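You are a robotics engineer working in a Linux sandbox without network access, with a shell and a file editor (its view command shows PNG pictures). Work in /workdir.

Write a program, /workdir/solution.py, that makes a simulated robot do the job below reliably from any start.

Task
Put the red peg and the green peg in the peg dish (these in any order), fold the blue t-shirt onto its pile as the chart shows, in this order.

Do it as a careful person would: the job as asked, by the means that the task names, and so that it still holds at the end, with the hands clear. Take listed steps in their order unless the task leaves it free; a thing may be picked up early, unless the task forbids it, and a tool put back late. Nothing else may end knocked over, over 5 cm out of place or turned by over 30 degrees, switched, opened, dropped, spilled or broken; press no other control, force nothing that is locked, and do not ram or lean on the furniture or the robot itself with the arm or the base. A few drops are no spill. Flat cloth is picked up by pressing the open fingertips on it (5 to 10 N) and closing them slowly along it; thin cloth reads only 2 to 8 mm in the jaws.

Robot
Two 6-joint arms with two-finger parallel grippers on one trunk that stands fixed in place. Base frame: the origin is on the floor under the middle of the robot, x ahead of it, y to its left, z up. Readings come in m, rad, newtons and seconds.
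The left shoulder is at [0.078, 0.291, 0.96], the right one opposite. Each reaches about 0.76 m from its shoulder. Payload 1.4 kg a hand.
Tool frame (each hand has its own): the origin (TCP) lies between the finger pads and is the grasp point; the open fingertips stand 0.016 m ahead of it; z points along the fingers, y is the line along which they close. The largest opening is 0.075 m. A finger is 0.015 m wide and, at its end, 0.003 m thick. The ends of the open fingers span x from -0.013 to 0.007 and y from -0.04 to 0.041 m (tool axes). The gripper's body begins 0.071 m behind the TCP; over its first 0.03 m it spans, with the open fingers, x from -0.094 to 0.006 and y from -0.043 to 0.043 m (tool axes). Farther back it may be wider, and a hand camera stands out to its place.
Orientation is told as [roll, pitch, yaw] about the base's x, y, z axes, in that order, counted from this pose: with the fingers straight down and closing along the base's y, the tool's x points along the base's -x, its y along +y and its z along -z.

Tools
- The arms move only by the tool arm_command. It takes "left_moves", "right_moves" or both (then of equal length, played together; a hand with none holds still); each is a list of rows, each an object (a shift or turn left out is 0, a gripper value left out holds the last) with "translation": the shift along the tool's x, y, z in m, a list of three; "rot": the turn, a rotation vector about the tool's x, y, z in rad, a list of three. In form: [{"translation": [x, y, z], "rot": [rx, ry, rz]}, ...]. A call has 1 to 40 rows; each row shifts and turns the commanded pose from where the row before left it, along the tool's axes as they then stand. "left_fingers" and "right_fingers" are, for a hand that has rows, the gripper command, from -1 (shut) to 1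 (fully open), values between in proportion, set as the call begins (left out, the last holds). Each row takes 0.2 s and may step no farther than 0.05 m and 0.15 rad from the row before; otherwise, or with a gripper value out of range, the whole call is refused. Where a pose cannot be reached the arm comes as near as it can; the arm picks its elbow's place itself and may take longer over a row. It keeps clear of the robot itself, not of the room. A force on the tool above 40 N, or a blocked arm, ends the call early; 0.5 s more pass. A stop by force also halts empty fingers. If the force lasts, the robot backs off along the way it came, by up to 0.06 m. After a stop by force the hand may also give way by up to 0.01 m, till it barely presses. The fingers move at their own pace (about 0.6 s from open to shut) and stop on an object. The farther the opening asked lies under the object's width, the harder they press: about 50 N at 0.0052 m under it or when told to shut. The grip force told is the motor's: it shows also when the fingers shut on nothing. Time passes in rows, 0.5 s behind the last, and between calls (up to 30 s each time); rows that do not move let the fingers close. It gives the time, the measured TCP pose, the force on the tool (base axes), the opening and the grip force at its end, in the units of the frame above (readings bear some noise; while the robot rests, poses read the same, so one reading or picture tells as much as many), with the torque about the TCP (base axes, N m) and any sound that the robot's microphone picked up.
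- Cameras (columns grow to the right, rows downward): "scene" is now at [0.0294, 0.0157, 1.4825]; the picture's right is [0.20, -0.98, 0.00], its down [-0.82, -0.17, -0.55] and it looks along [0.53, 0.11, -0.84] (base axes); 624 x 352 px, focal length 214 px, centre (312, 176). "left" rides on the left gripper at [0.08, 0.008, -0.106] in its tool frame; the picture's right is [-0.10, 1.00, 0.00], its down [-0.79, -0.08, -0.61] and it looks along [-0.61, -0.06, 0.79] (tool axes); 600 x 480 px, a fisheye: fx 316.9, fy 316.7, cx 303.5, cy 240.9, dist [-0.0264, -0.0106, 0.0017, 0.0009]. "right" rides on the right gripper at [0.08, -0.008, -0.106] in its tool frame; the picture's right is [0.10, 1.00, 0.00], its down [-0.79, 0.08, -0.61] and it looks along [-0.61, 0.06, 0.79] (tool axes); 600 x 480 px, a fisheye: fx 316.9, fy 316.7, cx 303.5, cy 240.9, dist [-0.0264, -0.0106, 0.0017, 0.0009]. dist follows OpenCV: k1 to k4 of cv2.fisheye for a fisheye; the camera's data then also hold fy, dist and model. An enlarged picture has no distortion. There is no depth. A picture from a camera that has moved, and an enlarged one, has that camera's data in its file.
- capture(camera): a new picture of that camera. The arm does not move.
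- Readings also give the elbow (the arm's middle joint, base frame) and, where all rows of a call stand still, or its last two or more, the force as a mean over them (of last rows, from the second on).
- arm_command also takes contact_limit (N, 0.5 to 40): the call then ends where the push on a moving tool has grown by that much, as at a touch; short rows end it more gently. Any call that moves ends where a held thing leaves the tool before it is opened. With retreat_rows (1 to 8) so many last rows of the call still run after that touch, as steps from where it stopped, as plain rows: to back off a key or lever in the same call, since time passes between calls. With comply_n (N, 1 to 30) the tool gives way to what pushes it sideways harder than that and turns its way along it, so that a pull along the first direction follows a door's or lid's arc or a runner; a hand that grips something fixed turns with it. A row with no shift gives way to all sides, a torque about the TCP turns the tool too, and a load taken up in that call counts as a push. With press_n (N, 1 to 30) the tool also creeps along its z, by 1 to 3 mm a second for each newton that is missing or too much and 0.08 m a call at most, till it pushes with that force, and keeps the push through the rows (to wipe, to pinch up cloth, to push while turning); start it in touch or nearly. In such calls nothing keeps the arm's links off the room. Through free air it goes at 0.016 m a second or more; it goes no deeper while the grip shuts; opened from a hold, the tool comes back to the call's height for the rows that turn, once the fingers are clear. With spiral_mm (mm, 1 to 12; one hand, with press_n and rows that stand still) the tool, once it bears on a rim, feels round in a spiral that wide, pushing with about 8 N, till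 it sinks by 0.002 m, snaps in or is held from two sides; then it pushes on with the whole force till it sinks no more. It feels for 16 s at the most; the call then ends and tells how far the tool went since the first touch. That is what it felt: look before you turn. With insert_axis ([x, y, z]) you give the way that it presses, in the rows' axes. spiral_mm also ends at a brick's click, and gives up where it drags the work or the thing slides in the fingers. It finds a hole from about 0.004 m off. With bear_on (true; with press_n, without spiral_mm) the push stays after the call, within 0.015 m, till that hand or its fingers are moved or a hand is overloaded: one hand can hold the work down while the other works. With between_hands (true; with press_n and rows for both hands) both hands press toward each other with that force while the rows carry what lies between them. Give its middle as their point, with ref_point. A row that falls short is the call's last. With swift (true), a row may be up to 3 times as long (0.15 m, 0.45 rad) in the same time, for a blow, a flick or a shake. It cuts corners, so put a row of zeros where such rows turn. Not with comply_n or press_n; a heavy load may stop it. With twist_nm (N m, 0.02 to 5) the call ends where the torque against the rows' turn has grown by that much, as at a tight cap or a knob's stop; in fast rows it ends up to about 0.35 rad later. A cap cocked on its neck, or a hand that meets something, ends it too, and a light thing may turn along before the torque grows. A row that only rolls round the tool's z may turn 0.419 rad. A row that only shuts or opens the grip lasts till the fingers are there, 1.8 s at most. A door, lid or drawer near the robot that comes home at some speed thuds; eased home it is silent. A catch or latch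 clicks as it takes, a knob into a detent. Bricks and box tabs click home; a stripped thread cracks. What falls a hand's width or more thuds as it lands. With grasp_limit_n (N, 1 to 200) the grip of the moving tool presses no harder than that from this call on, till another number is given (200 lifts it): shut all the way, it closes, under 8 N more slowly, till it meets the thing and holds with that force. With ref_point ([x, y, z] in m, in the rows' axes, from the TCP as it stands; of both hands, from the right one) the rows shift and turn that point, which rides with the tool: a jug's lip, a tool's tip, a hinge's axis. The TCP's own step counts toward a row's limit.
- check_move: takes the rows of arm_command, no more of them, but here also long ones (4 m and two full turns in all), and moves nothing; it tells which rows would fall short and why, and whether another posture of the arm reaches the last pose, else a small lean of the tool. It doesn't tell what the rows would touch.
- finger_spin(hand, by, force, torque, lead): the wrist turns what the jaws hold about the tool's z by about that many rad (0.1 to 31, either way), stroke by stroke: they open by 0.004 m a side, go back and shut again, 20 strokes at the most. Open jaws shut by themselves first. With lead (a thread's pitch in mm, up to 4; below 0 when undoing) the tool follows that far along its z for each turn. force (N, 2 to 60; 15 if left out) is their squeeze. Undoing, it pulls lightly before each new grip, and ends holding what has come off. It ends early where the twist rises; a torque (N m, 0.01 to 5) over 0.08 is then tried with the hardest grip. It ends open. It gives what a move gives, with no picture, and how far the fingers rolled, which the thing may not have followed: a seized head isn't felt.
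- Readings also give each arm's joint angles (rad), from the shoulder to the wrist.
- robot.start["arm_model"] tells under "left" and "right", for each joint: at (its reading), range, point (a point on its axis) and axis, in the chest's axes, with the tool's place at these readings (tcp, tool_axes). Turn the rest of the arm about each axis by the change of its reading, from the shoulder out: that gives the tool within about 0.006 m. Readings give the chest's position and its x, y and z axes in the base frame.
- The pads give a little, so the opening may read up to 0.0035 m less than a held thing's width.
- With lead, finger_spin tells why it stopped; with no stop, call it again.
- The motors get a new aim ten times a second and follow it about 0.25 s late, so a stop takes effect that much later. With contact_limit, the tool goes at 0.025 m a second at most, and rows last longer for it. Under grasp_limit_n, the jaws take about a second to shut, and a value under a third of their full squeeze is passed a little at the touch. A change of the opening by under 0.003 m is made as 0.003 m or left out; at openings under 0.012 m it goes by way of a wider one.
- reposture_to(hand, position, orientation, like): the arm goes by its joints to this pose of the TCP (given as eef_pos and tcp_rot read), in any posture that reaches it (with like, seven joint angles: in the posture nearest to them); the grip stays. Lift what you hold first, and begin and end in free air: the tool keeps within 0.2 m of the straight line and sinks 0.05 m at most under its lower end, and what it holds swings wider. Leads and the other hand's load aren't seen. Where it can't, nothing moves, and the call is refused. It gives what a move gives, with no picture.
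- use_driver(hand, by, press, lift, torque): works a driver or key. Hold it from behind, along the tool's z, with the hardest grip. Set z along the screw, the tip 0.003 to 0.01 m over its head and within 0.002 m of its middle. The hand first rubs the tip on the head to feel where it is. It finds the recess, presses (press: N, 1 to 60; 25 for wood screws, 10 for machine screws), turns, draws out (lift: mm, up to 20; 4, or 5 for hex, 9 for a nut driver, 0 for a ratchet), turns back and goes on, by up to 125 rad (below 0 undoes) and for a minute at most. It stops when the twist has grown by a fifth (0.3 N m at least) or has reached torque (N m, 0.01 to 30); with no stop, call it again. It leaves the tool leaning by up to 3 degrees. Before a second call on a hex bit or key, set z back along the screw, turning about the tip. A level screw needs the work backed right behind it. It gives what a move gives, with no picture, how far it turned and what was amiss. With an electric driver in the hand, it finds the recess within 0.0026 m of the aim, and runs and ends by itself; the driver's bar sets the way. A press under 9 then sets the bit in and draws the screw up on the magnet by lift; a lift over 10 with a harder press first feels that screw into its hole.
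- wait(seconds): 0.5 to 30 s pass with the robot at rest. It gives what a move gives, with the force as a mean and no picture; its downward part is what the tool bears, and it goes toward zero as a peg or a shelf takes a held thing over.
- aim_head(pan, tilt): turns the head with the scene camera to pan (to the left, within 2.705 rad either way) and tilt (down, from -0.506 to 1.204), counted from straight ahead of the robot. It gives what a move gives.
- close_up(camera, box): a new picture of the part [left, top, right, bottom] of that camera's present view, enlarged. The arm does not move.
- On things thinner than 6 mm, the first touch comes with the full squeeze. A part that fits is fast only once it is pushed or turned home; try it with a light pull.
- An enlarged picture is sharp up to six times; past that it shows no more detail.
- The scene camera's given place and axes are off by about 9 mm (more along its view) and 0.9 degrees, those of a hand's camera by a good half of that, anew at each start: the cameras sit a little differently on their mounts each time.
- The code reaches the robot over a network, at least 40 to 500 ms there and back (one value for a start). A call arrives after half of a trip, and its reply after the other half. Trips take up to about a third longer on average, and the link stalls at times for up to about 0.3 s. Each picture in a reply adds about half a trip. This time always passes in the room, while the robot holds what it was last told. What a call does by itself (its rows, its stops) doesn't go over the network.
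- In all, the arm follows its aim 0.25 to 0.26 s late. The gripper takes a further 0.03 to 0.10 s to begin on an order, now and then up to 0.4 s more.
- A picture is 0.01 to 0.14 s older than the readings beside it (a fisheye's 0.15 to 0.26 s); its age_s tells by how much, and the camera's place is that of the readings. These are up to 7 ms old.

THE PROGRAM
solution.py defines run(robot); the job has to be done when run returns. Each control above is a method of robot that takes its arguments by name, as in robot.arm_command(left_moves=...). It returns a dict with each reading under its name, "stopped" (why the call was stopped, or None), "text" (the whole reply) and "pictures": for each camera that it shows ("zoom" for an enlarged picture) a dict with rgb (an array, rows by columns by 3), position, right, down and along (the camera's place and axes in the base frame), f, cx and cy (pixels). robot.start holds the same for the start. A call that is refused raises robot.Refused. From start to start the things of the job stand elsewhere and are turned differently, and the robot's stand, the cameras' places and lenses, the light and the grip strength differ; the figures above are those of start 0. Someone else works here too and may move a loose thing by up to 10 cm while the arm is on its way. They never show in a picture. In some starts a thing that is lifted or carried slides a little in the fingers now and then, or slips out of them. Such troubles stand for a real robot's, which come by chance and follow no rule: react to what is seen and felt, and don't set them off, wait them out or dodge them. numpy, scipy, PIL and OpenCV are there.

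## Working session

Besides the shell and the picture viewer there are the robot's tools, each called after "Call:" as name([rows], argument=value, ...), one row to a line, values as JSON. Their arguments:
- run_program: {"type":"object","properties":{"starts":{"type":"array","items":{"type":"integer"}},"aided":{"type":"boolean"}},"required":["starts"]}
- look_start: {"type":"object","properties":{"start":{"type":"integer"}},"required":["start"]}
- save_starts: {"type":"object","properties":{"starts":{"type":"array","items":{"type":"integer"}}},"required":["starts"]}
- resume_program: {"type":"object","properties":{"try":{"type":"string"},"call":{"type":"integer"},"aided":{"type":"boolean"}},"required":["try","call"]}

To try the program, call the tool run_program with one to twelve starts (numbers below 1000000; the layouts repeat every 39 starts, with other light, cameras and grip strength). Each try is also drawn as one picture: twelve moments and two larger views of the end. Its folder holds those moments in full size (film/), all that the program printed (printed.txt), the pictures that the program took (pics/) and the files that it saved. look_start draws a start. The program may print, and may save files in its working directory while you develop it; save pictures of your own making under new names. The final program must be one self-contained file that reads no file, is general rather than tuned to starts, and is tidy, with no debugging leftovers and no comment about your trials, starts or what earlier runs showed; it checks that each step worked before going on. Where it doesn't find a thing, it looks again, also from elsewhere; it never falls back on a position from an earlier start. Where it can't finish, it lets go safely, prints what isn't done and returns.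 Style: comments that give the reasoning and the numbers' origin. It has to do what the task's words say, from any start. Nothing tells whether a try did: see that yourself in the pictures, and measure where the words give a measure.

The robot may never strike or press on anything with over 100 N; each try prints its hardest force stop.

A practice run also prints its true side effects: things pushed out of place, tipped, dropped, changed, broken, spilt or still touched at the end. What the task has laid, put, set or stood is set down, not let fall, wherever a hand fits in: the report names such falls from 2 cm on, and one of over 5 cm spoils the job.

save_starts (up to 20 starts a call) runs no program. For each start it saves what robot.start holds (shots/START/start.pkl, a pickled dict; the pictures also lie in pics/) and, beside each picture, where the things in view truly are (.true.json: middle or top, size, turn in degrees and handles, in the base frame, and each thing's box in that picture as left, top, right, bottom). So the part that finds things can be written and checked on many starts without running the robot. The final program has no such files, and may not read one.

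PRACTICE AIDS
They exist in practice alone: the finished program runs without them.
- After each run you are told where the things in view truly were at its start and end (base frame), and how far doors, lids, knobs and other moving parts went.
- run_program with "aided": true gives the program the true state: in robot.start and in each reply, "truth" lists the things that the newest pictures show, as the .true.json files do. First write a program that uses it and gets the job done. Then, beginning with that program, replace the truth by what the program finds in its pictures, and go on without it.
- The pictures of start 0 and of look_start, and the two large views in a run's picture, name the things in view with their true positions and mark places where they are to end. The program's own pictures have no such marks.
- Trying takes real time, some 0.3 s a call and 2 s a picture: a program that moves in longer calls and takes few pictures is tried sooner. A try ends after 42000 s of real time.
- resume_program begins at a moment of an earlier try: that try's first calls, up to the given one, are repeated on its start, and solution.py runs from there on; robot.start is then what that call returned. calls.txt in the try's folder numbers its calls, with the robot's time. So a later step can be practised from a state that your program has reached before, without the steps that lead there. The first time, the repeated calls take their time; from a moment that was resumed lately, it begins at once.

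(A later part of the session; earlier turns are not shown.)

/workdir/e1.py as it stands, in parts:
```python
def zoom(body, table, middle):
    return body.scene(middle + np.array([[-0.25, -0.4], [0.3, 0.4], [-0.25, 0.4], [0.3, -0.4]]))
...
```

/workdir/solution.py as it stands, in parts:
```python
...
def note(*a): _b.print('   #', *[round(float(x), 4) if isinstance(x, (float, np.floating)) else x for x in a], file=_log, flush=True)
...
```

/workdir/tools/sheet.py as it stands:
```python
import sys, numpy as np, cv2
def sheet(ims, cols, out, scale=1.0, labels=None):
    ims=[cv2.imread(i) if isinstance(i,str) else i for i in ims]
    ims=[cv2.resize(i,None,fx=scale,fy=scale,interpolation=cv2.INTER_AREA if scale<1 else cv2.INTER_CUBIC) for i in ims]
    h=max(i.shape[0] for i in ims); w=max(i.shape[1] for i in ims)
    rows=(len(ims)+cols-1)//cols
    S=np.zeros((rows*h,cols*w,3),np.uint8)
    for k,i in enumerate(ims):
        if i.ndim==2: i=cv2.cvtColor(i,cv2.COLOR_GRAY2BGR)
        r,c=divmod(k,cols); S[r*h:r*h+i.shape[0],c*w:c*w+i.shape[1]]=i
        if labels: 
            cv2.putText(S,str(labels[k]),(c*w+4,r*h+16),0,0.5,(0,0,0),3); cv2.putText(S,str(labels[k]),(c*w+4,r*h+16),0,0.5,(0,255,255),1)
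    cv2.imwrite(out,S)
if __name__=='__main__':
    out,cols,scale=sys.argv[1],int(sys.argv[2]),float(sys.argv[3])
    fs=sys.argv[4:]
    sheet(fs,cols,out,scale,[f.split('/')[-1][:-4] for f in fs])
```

```bash
cd /workdir; cat > rep.sh <<'E'
#!/bin/bash
# rep.sh dir... : sheet of zooms + key notes
cd /workdir; F=""; for d in "$@"; do [ -d $d/pics ] && F="$F $(ls $d/pics/*zoom.png)" || F="$F $(ls $d/*zoom.png)"; echo "== $d"; grep -h "^ *[0-9]* t=.*close_up\|# lie\|SLIP\|# box\|# stage\|DONE\|# ROUND\|# hung\|Error\|Trouble\|# drag goal\|# push\|!! .*[Ss]top" $d/log.txt | grep -v "note(" | sed 's/   # //; s/ t=None.*//' | tr '\n' '|' | cut -c1-${W:-2500}; echo; done
rm -f view/a.png; python tools/sheet.py view/a.png ${C:-6} ${S:-0.36} $F
E
./rep.sh /tmp/emu/19 /tmp/emu/13; wc -l solution.py
```

```text
== /tmp/emu/19
  6|  7|  8|stage [0.38 0.  ] -0.0 cost 0.0243|  9|lie: misfit 0.0037 area 0.1317 flat True hem 0 turn -0.0 straight 0.256 folds [0.147 0.151] neat False|hung 0.342 median 0.246 low quarter 0.238 sun 63 spread 0.3574| 19| 21| 27|lie: misfit 0.0037 area 0.0952 flat True hem 0 turn -3.008 straight 0.41 folds [0.064 0.065] neat False|hung 0.366 median 0.246 low quarter 0.222 sun 0 spread 0.3576| 37| 39| 45|lie: misfit 0.0083 area 0.091 flat False hem 0 turn 2.0054 straight 0.38 folds [0.039 0.07 ] neat False|ROUND [np.int64(0), np.int64(1)] area 0.091|hung 0.462 median 0.336 low quarter 0.238 sun 72 spread 0.3128| 56| 64|lie: misfit 0.0132 area 0.0758 flat False hem 0 turn 24.0642 straight 0.144 folds [0.022 0.109] neat False|ROUND [np.int64(0)] area 0.0758|hung 0.402 median 0.39 low quarter 0.386 sun 0 spread 0.0| 72| 74|ROUND [np.int64(1)] area 0.0589|hung 0.234 median 0.118 low quarter 0.066 sun 0 spread 0.3828| 84| 91|ROUND [np.int64(0)] area 0.0554|hung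 0.358 median 0.278 low quarter 0.0 sun 0 spread 0.3219|101|108|ROUND [np.int64(1)] area 0.0509|hung 0.442 median 0.246 low quarter 0.118 sun 59 spread 0.2985|118|126|lie: misfit 0.0139 area 0.0698 flat False hem 0 turn 45.1204 straight 0.078 folds [0.059 0.121] neat False|ROUND [np.int64(0), np.int64(1)] area 0.0698|SLIP the cloth is not in the fingers|139|lie: misfit 0.0139 area 0.0685 flat False hem 0 turn 44.1178 straight 0.084 folds [0.071 0.109] neat False|ROUND [np.int64(1)] area 0.0685|hung 0.562 median 0.562 low quarter 0.562 sun 0 spread 0.0|147|149|ROUND [np.int64(0)] area 0.048|hung 0.202 median 0.138 low quarter 0.074 sun 0 spread 0.3265|159|166|ROUND [np.int64(1)] area 0.0419|hung 0.37 median 0.25 low quarter 0.05 sun 0 spread 0.2268|175|183|lie: misfit 0.0148 area 0.0628 flat False hem 1 turn 17.0455 straight 0.112 folds [0.183 0.116] neat False|ROUND [np.int64(0)] area 0.0628|SLIP the cloth is not in the fingers|    raise Trouble('the shirt could not be spread out')|Trouble: the shirt could not be spread out|

== /tmp/emu/13
  6|  7|  8|stage [0.38 0.  ] -0.0 cost 0.0243|drag goal [ 0.41  -0.382] 1.6683 cost 0.1945 -> 0.04| 16|drag goal [ 0.406 -0.378] 0.9521 cost 0.0481 -> 0.0396| 17|lie: misfit 0.0037 area 0.1331 flat True hem 0 turn -0.0 straight 0.282 folds [0.149 0.159] neat False|hung 0.338 median 0.222 low quarter 0.21 sun 48 spread 0.355| 28| 30| 36|lie: misfit 0.0037 area 0.0914 flat True hem 0 turn 5.0134 straight 0.414 folds [0.045 0.063] neat False|hung 0.346 median 0.23 low quarter 0.218 sun 0 spread 0.3572| 48| 50| 56|lie: misfit 0.0037 area 0.0943 flat True hem 0 turn 3.008 straight 0.402 folds [0.051 0.071] neat False|hung 0.338 median 0.218 low quarter 0.19 sun 49 spread 0.358| 67| 69| 75|lie: misfit 0.0041 area 0.0937 flat True hem 0 turn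 4.0107 straight 0.394 folds [0.059 0.061] neat False|hung 0.35 median 0.222 low quarter 0.182 sun 0 spread 0.3603| 86| 88| 94|lie: misfit 0.0041 area 0.0913 flat True hem 0 turn 5.0134 straight 0.284 folds [0.04  0.079] neat False|hung 0.346 median 0.218 low quarter 0.166 sun 45 spread 0.3576|105|107|113|lie: misfit 0.0043 area 0.0806 flat False hem 0 turn 9.0241 straight 0.388 folds [-0.001  0.066] neat False|ROUND [np.int64(0), np.int64(1)] area 0.0806|hung 0.462 median 0.304 low quarter 0.25 sun 0 spread 0.3139|125|133|lie: misfit 0.0115 area 0.0831 flat False hem 0 turn 7.0187 straight 0.212 folds [0.006 0.101] neat False|ROUND [np.int64(0), np.int64(1)] area 0.0831|hung 0.422 median 0.276 low quarter 0.25 sun 74 spread 0.3577|145|153|lie: misfit 0.0078 area 0.0802 flat False hem 0 turn -6.0161 straight 0.328 folds [0.045 0.031] neat False|ROUND [np.int64(0)] area 0.0802|hung 0.522 median 0.482 low quarter 0.462 sun 0 spread 0.0|163|165|ROUND [np.int64(1)] area 0.0364|hung 0.142 median 0.094 low quarter 0.082 sun 4 spread 0.3543|176|183|ROUND [np.int64(0)] area 0.0361|SLIP the cloth is not in the fingers|197|lie: misfit 0.0124 area 0.0365 flat False hem 1 turn 15.0401 straight 0.326 folds [-0.011 -0.114] neat False|ROUND [np.int64(0)] area 0.0365|hung 0.494 median 0.442 low quarter 0.402 sun 0 spread 0.0|206|208|ROUND [np.int64(1)] area 0.0386|hung 0.078 median 0.0 low quarter 0.0 sun 1 spread 0.3553|222|    raise Trouble('the shirt could not be spread out')|Trouble: the shirt could not be spread out|

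1638 solution.py
```

View /workdir/view/a.png

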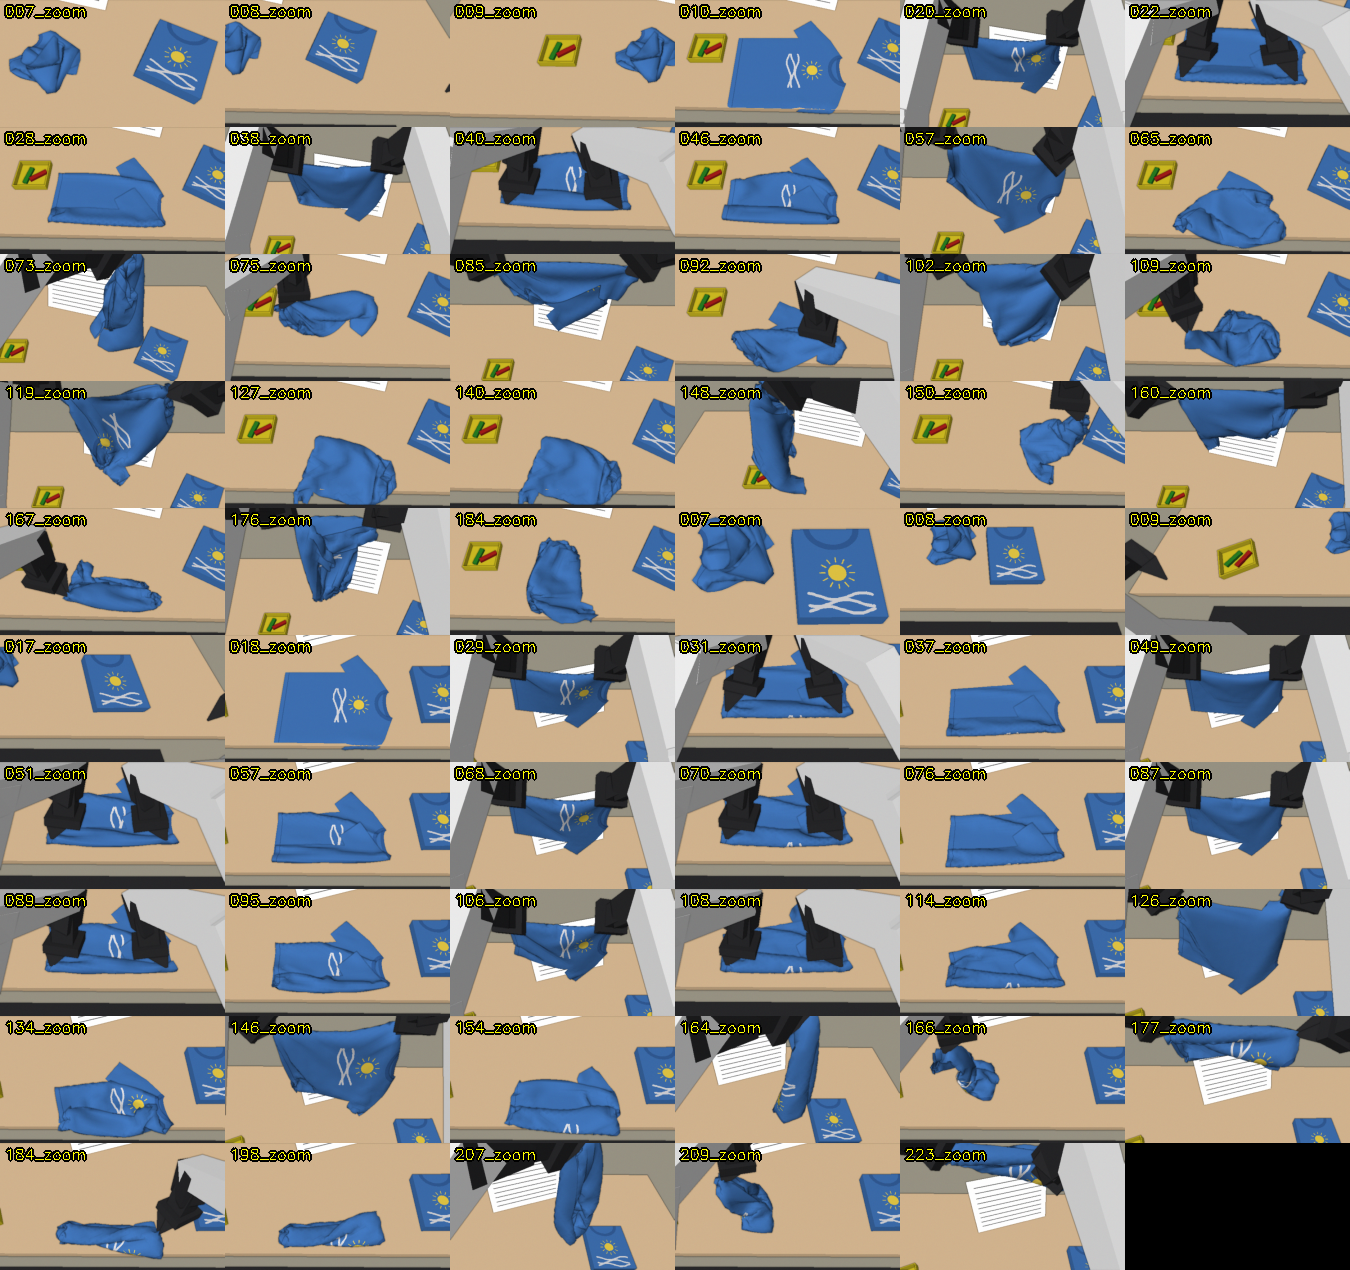

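```bash
cd /workdir && ls -la . p tools && wc -l p/*.py e.py && cat build.sh emu.sh e.py
```

```text
.:
total 168
drwxr-xr-x 12 agent agent  4096 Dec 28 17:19 .
drwxr-xr-x 22 root  root   4096 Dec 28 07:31 ..
-rwxr-xr-x  1 agent agent   131 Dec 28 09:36 build.sh
-rw-r--r--  1 agent agent   555 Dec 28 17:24 e.py
-rw-r--r--  1 agent agent  2942 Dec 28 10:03 e1.py
-rw-r--r--  1 agent agent   980 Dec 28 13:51 e2.py
-rw-r--r--  1 agent agent  1822 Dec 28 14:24 e3.py
-rw-r--r--  1 agent agent  3429 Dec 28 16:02 e4.py
-rwxr-xr-x  1 agent agent   205 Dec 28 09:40 emu.sh
drwxr-xr-x  3 agent agent  4096 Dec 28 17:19 old
drwxr-xr-x  2 agent agent  4096 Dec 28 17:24 p
drwxr-xr-x  2 agent agent  4096 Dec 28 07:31 pics
-rwxr-xr-x  1 agent agent   505 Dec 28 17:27 rep.sh
drwxr-xr-x 89 agent agent  4096 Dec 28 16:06 runs
drwxr-xr-x 41 agent agent  4096 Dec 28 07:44 shots
drwxr-xr-x  2 agent agent  4096 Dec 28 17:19 sim
-rw-r--r--  1 agent agent 86663 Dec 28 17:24 solution.py
drwxr-xr-x  2 agent agent  4096 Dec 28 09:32 src
drwxr-xr-x  3 agent agent  4096 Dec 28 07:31 start0
drwxr-xr-x  2 agent agent  4096 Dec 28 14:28 tools
drwxr-xr-x  2 agent agent  4096 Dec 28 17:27 view

p:
total 112
drwxr-xr-x  2 agent agent  4096 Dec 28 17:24 .
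drwxr-xr-x 12 agent agent  4096 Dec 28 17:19 ..
-rw-r--r--  1 agent agent  1049 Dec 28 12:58 a_head.py
-rw-r--r--  1 agent agent  4942 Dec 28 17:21 b_kin.py
-rw-r--r--  1 agent agent  8558 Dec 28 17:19 c_plan.py
-rw-r--r--  1 agent agent 11286 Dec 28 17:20 d_see.py
-rw-r--r--  1 agent agent  9818 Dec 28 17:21 e_arms.py
-rw-r--r--  1 agent agent  6688 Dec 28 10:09 f_pegs.py
-rw-r--r--  1 agent agent 12386 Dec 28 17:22 f_push.py
-rw-r--r--  1 agent agent  7183 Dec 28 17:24 g_cloth.py
-rw-r--r--  1 agent agent 13253 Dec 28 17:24 h_spread.py
-rw-r--r--  1 agent agent  7647 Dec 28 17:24 i_fold.py

tools:
total 52
drwxr-xr-x  2 agent agent 4096 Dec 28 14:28 .
drwxr-xr-x 12 agent agent 4096 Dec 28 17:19 ..
-rw-r--r--  1 agent agent 2291 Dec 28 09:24 coll.py
-rw-r--r--  1 agent agent 3298 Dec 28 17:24 dev.py
-rw-r--r--  1 agent agent 1769 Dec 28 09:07 fake.py
-rw-r--r--  1 agent agent 1144 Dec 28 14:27 gapfit.py
-rw-r--r--  1 agent agent 1934 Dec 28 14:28 gapfit2.py
-rw-r--r--  1 agent agent  983 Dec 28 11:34 held.py
-rw-r--r--  1 agent agent  279 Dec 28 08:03 load.py
-rw-r--r--  1 agent agent 1747 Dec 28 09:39 mklay.py
-rw-r--r--  1 agent agent  866 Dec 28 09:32 prog.py
-rw-r--r--  1 agent agent  929 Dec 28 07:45 sheet.py
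-rw-r--r--  1 agent agent 1358 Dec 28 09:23 stiff.py
   49 p/a_head.py
   92 p/b_kin.py
  170 p/c_plan.py
  230 p/d_see.py
  183 p/e_arms.py
  135 p/f_pegs.py
  208 p/f_push.py
  143 p/g_cloth.py
  245 p/h_spread.py
  129 p/i_fold.py
   10 e.py
 1594 total
#!/bin/bash
# development build: parts + dev aids + experiment
cd /workdir; cat p/[a-y]_*.py tools/dev.py ${1:-e.py} > solution.py
#!/bin/bash
# two at a time
cd /workdir; export OMP_NUM_THREADS=1 OPENBLAS_NUM_THREADS=1; cp solution.py /tmp/sol_$$.py; export SOL=/tmp/sol_$$.py
printf '%s\n' "$@" | xargs -P2 -n1 python sim/emu.py 2>&1
ROUNDS, PEEK, CAP = 12, True, 150
def main(robot):
    emu = "EMU" in globals(); flat = _os.environ.get('FLAT')
    if emu:
        for k, p in enumerate(EMU.pegs): p[0][:2] = np.array(EMU.L['dish'][:2]) + [0, 0.04 * k - 0.02]
    body = resumed(robot); table = Table(body); stage = Stage(body, table)
    if emu and flat:
        stage.clear(); EMU.cl.place(stage.at(0.01), bearing(int(flat) * stage.along), False); EMU.cl.settle(0.2)
    if not emu: stage.clear = lambda: None
    fold_shirt(body, stage); stage.restore(); slabs(body); note('ALL DONE')
```

```bash
cd /workdir && cat p/g_cloth.py p/h_spread.py
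```

```text
# ---------------------------------------------------------------- handling cloth
PINCH_OPENING, PINCH_FORCE = 0.04, 6.0    # the ridge between the jaws is half the opening high
PINCH_TILT = 0.45                         # fingers that lean more slide over the cloth
PINCH_REACH = 0.565                       # from the waist, with that tilt
HOVER = 0.07                              # fingertips pass over any fold at this height


class Slip(Trouble):
    """The cloth was not caught, has left the fingers, or does not lie as it should."""


def within(cloth, tip, least=0.022):
    """The point nearest to a tip of the cloth at which both fingertips are on it."""
    inner = MAP_POINTS[grown(cloth, -0.014)]
    gaps = length(inner - tip)
    return inner[np.argmin(np.where(gaps > least, gaps, 1))]


def chord(cloth, point, direction):
    """The first and the last place at which a line through a point lies on the cloth."""
    line = point + np.arange(-0.5, 0.5, CELL / 2)[:, None] * direction
    line = line[sample(cloth.astype(float), line) > 0.5]
    if not len(line):
        raise Slip('the shirt does not lie as it should')
    return line[[0, -1]]


def seen_shift(view, cloth, point, guess, level):
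    """How far the cloth round a point lies, in a hand's view, from where a map has it."""
    near = CELL * np.stack(np.mgrid[-32:33, -32:33], -1)
    around = point + guess + CELL * np.stack(np.mgrid[-50:51, -50:51], -1)
    shape = sample(cloth.astype(float), point + near)
    weight = np.exp(-(length(near) / 0.045) ** 2)
    blue = sample(cloth_map(view, level).astype(float), around)
    known = view.on_level(level, ~view.hidden, points=around)[0]
    misfit = sum(cv2.matchTemplate(a.astype(np.float32), b.astype(np.float32), cv2.TM_CCORR)
                 for a, b in ((known * blue, weight * (1 - shape)), (known * (1 - blue), weight * shape)))
    shifts = CELL * np.stack(np.mgrid[-18:19, -18:19], -1)
    misfit = misfit / weight.sum() + 20 * length(shifts) ** 2       # along a straight edge, stay
    note('shift', guess + shifts.reshape(-1, 2)[np.argmin(misfit)], 'misfit', misfit.min())  #dev
    return guess + shifts.reshape(-1, 2)[np.argmin(misfit)]


def hover(body, cloth, picks, level, height=HOVER, spin=(0.0, 0.0)):
    """Hold the hands over {hand: (point of a map, direction of the jaws' travel, slack of that)}.

    Each hand's camera then tells where that hand has the point, which is added to its offsets.
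    Returns the places at which the hands touch the table there.
    """
    options = [(np.zeros(1), q[None]) for q in body.joints()]
    for hand, (point, closing, slack) in picks.items():
        options[hand] = grips(body.room, hand, at_height(point + body.offset(hand), level - 0.003),
                              closing, slack, PINCH_TILT, spin[hand])
    poses = best_pair(*options)[1]
    if poses is None:
        raise Slip('the cloth is out of reach')
    body.transit({hand: shifted(hand, poses[hand], height * UP) for hand in picks}, opening=PINCH_OPENING)
    places = {}
    for hand, (point, _, _) in picks.items():
        guess = body.offset(hand)
        body.offsets[hand].append(seen_shift(body.hand_view(hand), cloth, point, guess, level))
        tip, body.pinched[hand], _ = forward(hand, poses[hand])
        places[hand] = tip + at_height(body.offsets[hand][-1] - guess, 0.0)
        note('hover', hand, point, 'closing', np.degrees(bearing(body.pinched[hand][:, 1])), 'tilt', np.arccos(-body.pinched[hand][2, 2]))  #dev
    return places


def pinch(body, cloth, picks, level=TABLE + 0.003, spin=(0.0, 0.0)):
    """Pinch the cloth up at some picks. Returns the points of the map that the hands have come to."""
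    body.press(hover(body, cloth, picks, level, spin=spin), PINCH_FORCE)
    body.fingers(picks, 0.0)
    peek(body, picks)  #dev
    check_hold(body, picks)
    return {hand: body.tip(hand)[:2] - body.offsets[hand][-1] for hand in picks}


def holds(body, hand):
    """Shut jaws read nothing, and one fold of the shirt 0.002 m."""
    return 0.001 < body.opening(hand) < 0.025


def check_hold(body, hands):
    if not all(holds(body, hand) for hand in hands):
        raise Slip('the cloth is not in the fingers')


def carry(body, stops, speed=0.35, leans=None, swing=True):
    """Lead the held cloth through {hand: points}; the hands tilt as their reach requires.

    Two hands swing round their middle, and turn with the line between them. leans tells for
    each stop which way, and by how many rad, the wrists are to go ahead of the fingers.
    """
    hands = sorted(stops)
    knots = np.stack([np.vstack([body.tip(hand), stops[hand]]) for hand in hands], 1)
    middle, half = knots.mean(1), knots[:, 0] - knots.mean(1)
    values = np.c_[middle, length(half[:, :2]), np.unwrap(bearing(half)), half[:, 2],
                   np.zeros((len(knots), 2)) if leans is None else np.vstack([np.zeros(2), leans])]
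    fine = np.linspace(0, len(knots) - 1, 4 * len(knots) - 3)[1:]
    steps = np.stack([np.interp(fine, np.arange(len(knots)), column) for column in values.T], -1)
    half = at_height(steps[:, 3:4] * heading(steps[:, 4]), steps[:, 5])
    turns, axes = swing * (steps[:, 4] - values[0, 4]), {}
    for hand in hands:
        axes[hand] = np.array([leaned(turned(body.pinched[hand], turn), lean) for turn, lean in zip(turns, steps[:, 6:])])
        body.pinched[hand] = turned(body.pinched[hand], turns[-1])
    body.lead({hand: steps[:, :3] + sign * half for hand, sign in zip(hands, (1, -1))},
              0.012 if leans is None else 0.03, axes, speed=speed)
    check_hold(body, hands)


def let_go(body, hands, wipe=(0.0, 0.0)):
    """Open the fingers and draw them out of the ridge; a wipe along the table lays that over."""
    body.fingers(hands, PINCH_OPENING)
    body.lead({hand: body.tip(hand) + at_height([wipe, wipe], [0.004, 0.05]) for hand in hands})
    peek(body, hands)  #dev


def spread_of(body):
    return length(body.tip(LEFT) - body.tip(RIGHT))


def abreast(middle, way, spread):
    """Places of the two hands, some way apart, that go side by side along a way toward the robot."""
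    return {hand: middle - SIDE[hand] * spread / 2 * across(way) for hand in BOTH}


def lift(body, places, height):
    """Lift the shirt clear of the table, and bring the hands to {hand: place} at a height."""
    clear = max(TABLE + 0.18, *(body.tip(hand)[2] for hand in places))
    carry(body, {hand: [at_height(body.tip(hand), clear), at_height(place, TABLE + height)]
                 for hand, place in places.items()}, speed=0.4)


def lay(body, ends, way, hung, laid, lowest=0.018):
    """Lay some length of the hanging shirt down while the hands go along a way to {hand: place}.

    The face that looks along the way goes down. The hands run ahead of the cloth at first, so
    that it leaves the table at 60 degrees and is drawn out flat.
    """
    stops = [(laid, hung + 0.01), (laid - 0.025, hung - 0.03), (0.23 * laid, hung - 0.49 * laid), (0.0, hung - 0.92 * laid)]
    carry(body, {hand: [at_height(end - back * way, TABLE + max(height, lowest)) for back, height in stops]
                 for hand, end in ends.items()}, speed=0.3)


# ---------------------------------------------------------------- spreading the shirt
# The outline of half the shirt as it lies flat: distance from the middle line, height above the hem.
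PATTERN = np.array([[0.04, 0], [0.148, 0], [0.15, 0.245], [0.19, 0.23], [0.245, 0.305], [0.137, 0.378], [0.052, 0.423]])
HALF_SPAN, SHIRT_LENGTH = PATTERN.max(0)
LONGEST = 0.52                                  # the shirt's diagonal: it hangs no lower than this
FOLDED_WIDTH, FOLDED_LENGTH = 0.182, 0.22       # as the chart and the pile have them
FOLD = FOLDED_WIDTH / 2


def beyond(values):
    return np.maximum(values, 0)


class Stage:
    """The place on the table where the shirt is worked on, lying sideways, with the pile and the dish.

    "out" runs across the shirt, away from the robot, and "along" to the left.
    """

    def __init__(self, body, table):
        self.body, self.table = body, table
        self.pile = find_pile(body, table)
        self.dish = Box(body, 'dish', dish_map, DISH_SIZE, DISH_RIM, *rectangle(table.dish)[::2])
        x, y, turn = (a.ravel() for a in np.meshgrid(
            np.arange(0.25, 0.6, 0.01), np.arange(-0.36, 0.36, 0.015), np.arange(-1.0, 0.55, 0.1)))
        middle = np.stack([x, y], -1)

        def spots(outs, alongs):
            return placed(np.array(list(itertools.product(outs, alongs))), middle, turn)

        covered = spots([-0.1, 0, 0.1, 0.2, 0.25], np.linspace(-0.23, 0.23, 5))
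        cost = (beyond(0.025 - sample(distance_to(table.chart), covered)).max(1)
                + 3 * beyond(0.005 - sample(table.depth, covered)).max(1)
                + 2 * beyond(0.27 - spots([-0.11], [-0.18, 0.18])[..., 0]).max(1) + 0.05 * turn ** 2)
        for hand in BOTH:
            corners = np.hstack([spots([0.137], [0.197 * SIDE[hand]]), spots([0.18], [0.14 * SIDE[hand]])])
            cost += 6 * beyond(length(corners - WAIST[hand, :2]) - 0.48).max(1) ** 2
        best = np.argmin(cost)
        self.middle, self.out, self.along = middle[best], heading(turn[best]), across(heading(turn[best]))
        note('stage', self.middle, turn[best], 'cost', cost[best])  #dev

    def at(self, out, along=0.0):
        """A place on the stage, as the hands reckon it."""
        offset = (self.body.offset(LEFT) + self.body.offset(RIGHT)) / 2
        return self.middle + offset + out * self.out + along * self.along

    def shirt(self, height=0.003):
        """Map of the shirt, from a picture of the stage or else of the whole table."""
        for region in (self.middle + np.array([[-0.2, -0.38], [0.36, 0.38], [-0.2, 0.38], [0.36, -0.38]]), None):
            self.view = self.body.scene(region)
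            allowed = ~grown(self.pile.cover, 0.012) & ~self.table.chart & (self.table.depth > -0.06)
            if found := parts(cloth_map(self.view, TABLE + height) & allowed & (length(MAP_POINTS) < 0.95), 0.006):
                tell(self.body, 'seen')  #dev
                return found[0]
        raise Trouble('the shirt is not in sight')

    def free(self, *things):
        """Map of the distance to the chart, some other things, and the table's edge."""
        return np.minimum(distance_to(np.any([self.table.chart, *things], 0)), self.table.depth + 0.03)

    def clear(self):
        """Slide the pile and the dish out of the 0.26 m to either side that the shirt takes."""
        for box, side, other in ((self.pile, -1, self.dish), (self.dish, 1, self.pile)):
            def gap(middle, angle):
                return np.min(side * (placed(CORNERS * box.size, middle, angle) - self.middle) @ self.along, -1)

            def cost(middle, angle):
                return (beyond(0.285 - gap(middle, angle)) + 0.2 * box.from_home(middle, angle)
                        + beyond(0.05 - sample(self.table.depth, middle)) + beyond(0.32 - middle[..., 0]))

            if gap(box.middle, box.angle) < 0.25:
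                if box is self.pile:
                    box.drag(cost)
                else:
                    box.push(cost, self.free(other.map, self.shirt()))

    def restore(self):
        for box, other in ((self.pile, self.dish), (self.dish, self.pile)):
            if box.from_home(box.middle, box.angle) > 0.025:
                box.push(box.from_home, self.free(other.map))


class Lie:
    """How the shirt lies, by the outline of its far side: its hem's middle, and its ways across and up."""

    def __init__(self, cloth, stage):
        edge, start = along_border(PATTERN, 0.016) - [0.1, 0.2], MAP_POINTS[cloth].mean(0) + 0.08 * stage.out
        fits = [fit_shape(cloth, edge * [1, -SIDE[hand]], start, bearing(stage.out), 0.12, 0.7) for hand in BOTH]
        self.hem_hand = int(np.argmin([fit[0] for fit in fits]))
        misfit, middle, angle = fits[self.hem_hand]
        self.cloth, self.out = cloth, heading(angle)
        self.up = -SIDE[self.hem_hand] * across(self.out)
        self.origin = middle - 0.1 * self.out - 0.2 * self.up
        # A smooth side fits within 0.006 m, and the shirt then shows 0.11 square metres.
        self.flat = misfit < 0.008 and area(cloth) > 0.09
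        point, inward, straight = straight_side(cloth, -self.out)
        self.fold, self.inward = point, -inward
        folds = [(self.at(0, up) - point) @ self.inward for up in (0.0, SHIRT_LENGTH)]
        self.neat = self.flat and straight > 0.22 and all(abs(fold - FOLD) < 0.022 for fold in folds)
        note('lie: misfit', misfit, 'area', area(cloth), 'flat', self.flat, 'hem', self.hem_hand, 'turn', np.degrees(angle), 'straight', straight, 'folds', np.array(folds), 'neat', self.neat)  #dev

    def at(self, out, up):
        return self.origin + out * self.out + up * self.up


def hanging(body, stage, hands):
    """How far the shirt hangs below the hands at most, and over half of their spread; and whether its print shows."""
    view, tips = body.scene(), np.array([body.tip(hand) for hand in hands])
    line = np.linspace(tips[0] + at_height(0.06 * stage.along, 0.0), tips[-1] - at_height(0.06 * stage.along, 0.0), 100)
    drops = np.arange(0.03, tips[0, 2] - TABLE + 0.03, 0.004)
    pixels = view.pixels(line - drops[:, None, None] * UP)
    columns, rows = np.moveaxis(np.clip(pixels, 0, np.array(view.blue.shape[::-1]) - 1).astype(int), -1, 0)
    shown = sample(grown(stage.pile.cover, 0.02).astype(float), view.cast(pixels, TABLE)) == 0
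    lowest = np.sort(np.max((view.blue[rows, columns] & shown) * drops[:, None], 0))
    suns = np.count_nonzero((view.sun[rows, columns] & shown)[drops < 0.27])
    note('hung', lowest[-3], 'median', np.median(lowest), 'low quarter', lowest[25], 'sun', suns, 'spread', length(tips[0] - tips[-1])); look(body, 'hung')  #dev
    return np.clip(lowest[-3], 0.18, LONGEST), lowest[40], suns > 15


def draw_taut(body, middle, way, height):
    """Lift the shirt by both hands and part them till it is taut. Returns how far apart they are."""
    lift(body, abreast(middle, way, max(spread_of(body), 0.2)), height)
    # Taut cloth holds the soft arms back by about half of a step.
    while (spread := spread_of(body)) < LONGEST - 0.03:
        carry(body, {hand: [at_height(place, TABLE + height)] for hand, place in abreast(middle, way, spread + 0.045).items()})
        note('spread', spread, 'gain', spread_of(body) - spread)  #dev
        if spread_of(body) < spread + 0.031:
            break
    return spread_of(body) - 0.015


def best_tip(stage, cloth, hands, direction=None):
    """The hand, and the pick, for the tip that stands out the most in a direction, or else from the middle."""
    border, middle = outline(grown(grown(cloth, -0.007), 0.007)), MAP_POINTS[cloth].mean(0)
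    reach = length(border[:, None] - WAIST[hands, :2])
    worth = (length(border - middle) if direction is None else (border - middle) @ unit(direction))
    worth -= 2 * (beyond(reach.min(1) - PINCH_REACH - 0.01) + beyond(0.02 - sample(stage.table.depth, border))
                  + beyond(0.27 - border[:, 0]))
    tip = border[np.argmax(ndimage.uniform_filter1d(worth, 5, mode='wrap'))]
    point = within(cloth, tip)
    return hands[np.argmin(length(tip - WAIST[hands, :2]))], (point, bearing(across(tip - point)), np.pi / 2)


def trail(body, stage, hand):
    """Hang the shirt from one hand and draw its lowest end out on the table, for the other hand."""
    way = SIDE[hand] * stage.along
    lift(body, {hand: stage.at(0.02) - 0.13 * way}, LONGEST + 0.02)
    lay(body, {hand: stage.at(0.02) + 0.21 * way}, way, hanging(body, stage, [hand])[0], 0.35, 0.06)
    return {1 - hand: -way}


def shake_out(body, stage, newer):
    """Hang the shirt taut between the hands and lay it down. Returns where to look for the next tips.

    What hangs lowest is a corner. While the hands have opposite corners the shirt hangs doubled
    and short; then the newer grip stays, and that corner is the next one.
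    """
    spread = draw_taut(body, stage.at(0.16), -stage.out, 0.48)
    hung, mostly, _ = hanging(body, stage, BOTH)
    if hung < 0.36:
        side, older = SIDE[newer], 1 - newer
        ends = abreast(stage.at(-0.1, side * min(0.15 - spread / 2, 0)), -stage.out, spread)
        lay(body, ends, -stage.out, hung, np.clip(0.62 - stage.middle[0], 0.16, hung), 0.08)
        carry(body, {older: [at_height(stage.at(-0.07, -side * min(spread / 2, 0.17)), TABLE + 0.03)]})
        let_go(body, [older])
        body.park([older])
        return {older: stage.out + 0.3 * side * stage.along}
    if mostly > 0.36:
        # It hangs by the hem or the shoulders, and is turned so that it comes to lie sideways.
        way = -stage.along
        middle = stage.at(max(0.0, 0.28 + spread / 2 - stage.middle[0]))
        carry(body, {hand: [at_height(place, TABLE + 0.48)] for hand, place in abreast(middle - 0.2 * way, way, spread).items()})
        lay(body, abreast(middle + 0.19 * way, way, spread), way, hung, 0.41)
    else:
        lay(body, abreast(stage.at(-0.1), -stage.out, spread), -stage.out, hung, 0.35)
    if body.tip(LEFT)[2] > TABLE + 0.035:
        carry(body, {hand: [at_height(body.tip(hand), TABLE + 0.02)] for hand in BOTH})
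    let_go(body, BOTH)
    body.park()
    return {hand: stage.out + SIDE[hand] * stage.along for hand in BOTH}


def turn_over(body, stage, lie):
    """Lift the shirt by the line on which its far side is to be folded, and lay it down toward the robot.

    That turns it over, with that side and its sleeve folded in on top. Returns whether it then
    lies face down.
    """
    hem, shoulder = chord(lie.cloth, lie.at(FOLD, 0.2), lie.up)
    pinch(body, lie.cloth, {lie.hem_hand: (hem + 0.018 * lie.up, bearing(lie.out), 0.4),
                            1 - lie.hem_hand: (shoulder - 0.022 * lie.up, bearing(lie.out), 0.4)})
    # It is laid a little toward the hem's side, which evens out the reach for the later folds.
    ends = abreast(stage.at(-FOLD, 0.03 * SIDE[lie.hem_hand]), -stage.out, spread_of(body) + 0.012)
    hung = FOLD + HALF_SPAN
    lift(body, {hand: end + (hung + 0.01) * stage.out for hand, end in ends.items()}, hung + 0.03)
    face_down = hanging(body, stage, BOTH)[2]
    lay(body, ends, -stage.out, hung, hung + 0.01)
    look(body, 'laid')  #dev
    let_go(body, BOTH)
    body.park()
    return face_down


def put_down(body, stage):
    """Set down on the stage what the hands still hold, and open them."""
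    held = [hand for hand in BOTH if holds(body, hand) and body.tip(hand)[2] > TABLE + 0.035]
    with contextlib.suppress(Slip):
        if held:
            places = abreast(stage.at(0.0), -stage.out, 0.2)
            carry(body, {hand: [at_height(places[hand], max(body.tip(hand)[2], TABLE + 0.12)),
                                at_height(places[hand], TABLE + 0.03)] for hand in held}, swing=False)
    let_go(body, BOTH)
    body.park()


def spread_out(body, stage):
    """Work on the shirt till it lies face down with its near side folded in; returns how it lies."""
    wanted, face_down, tries = {}, False, 0
    for _ in range(ROUNDS):
        cloth = stage.shirt()
        try:
            lie = None if len(wanted) == 1 else Lie(cloth, stage)
            if lie and lie.neat and face_down:
                return lie
            face_down = False
            if lie and lie.flat:
                face_down = turn_over(body, stage, lie)
                wanted = {hand: stage.out + SIDE[hand] * stage.along for hand in BOTH}
                continue
            picks = dict(best_tip(stage, cloth, [hand], direction) for hand, direction in wanted.items())
            # Both far corners are taken at once, unless they are one, or that has twice been in vain.
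            tries += len(picks) == 2
            if not picks or len(picks) == 2 and (tries > 2 or length(picks[LEFT][0] - picks[RIGHT][0]) < 0.18):
                picks, tries = dict([best_tip(stage, cloth, BOTH)]), 0
            note('ROUND', list(picks), 'area', area(cloth))  #dev
            pinch(body, cloth, picks)
            newer = max(picks)
            wanted = shake_out(body, stage, newer) if holds(body, 1 - newer) else trail(body, stage, newer)
        except Slip as slip:
            note('SLIP', slip)  #dev
            put_down(body, stage)
            wanted = {}
    raise Trouble('the shirt could not be spread out')
```

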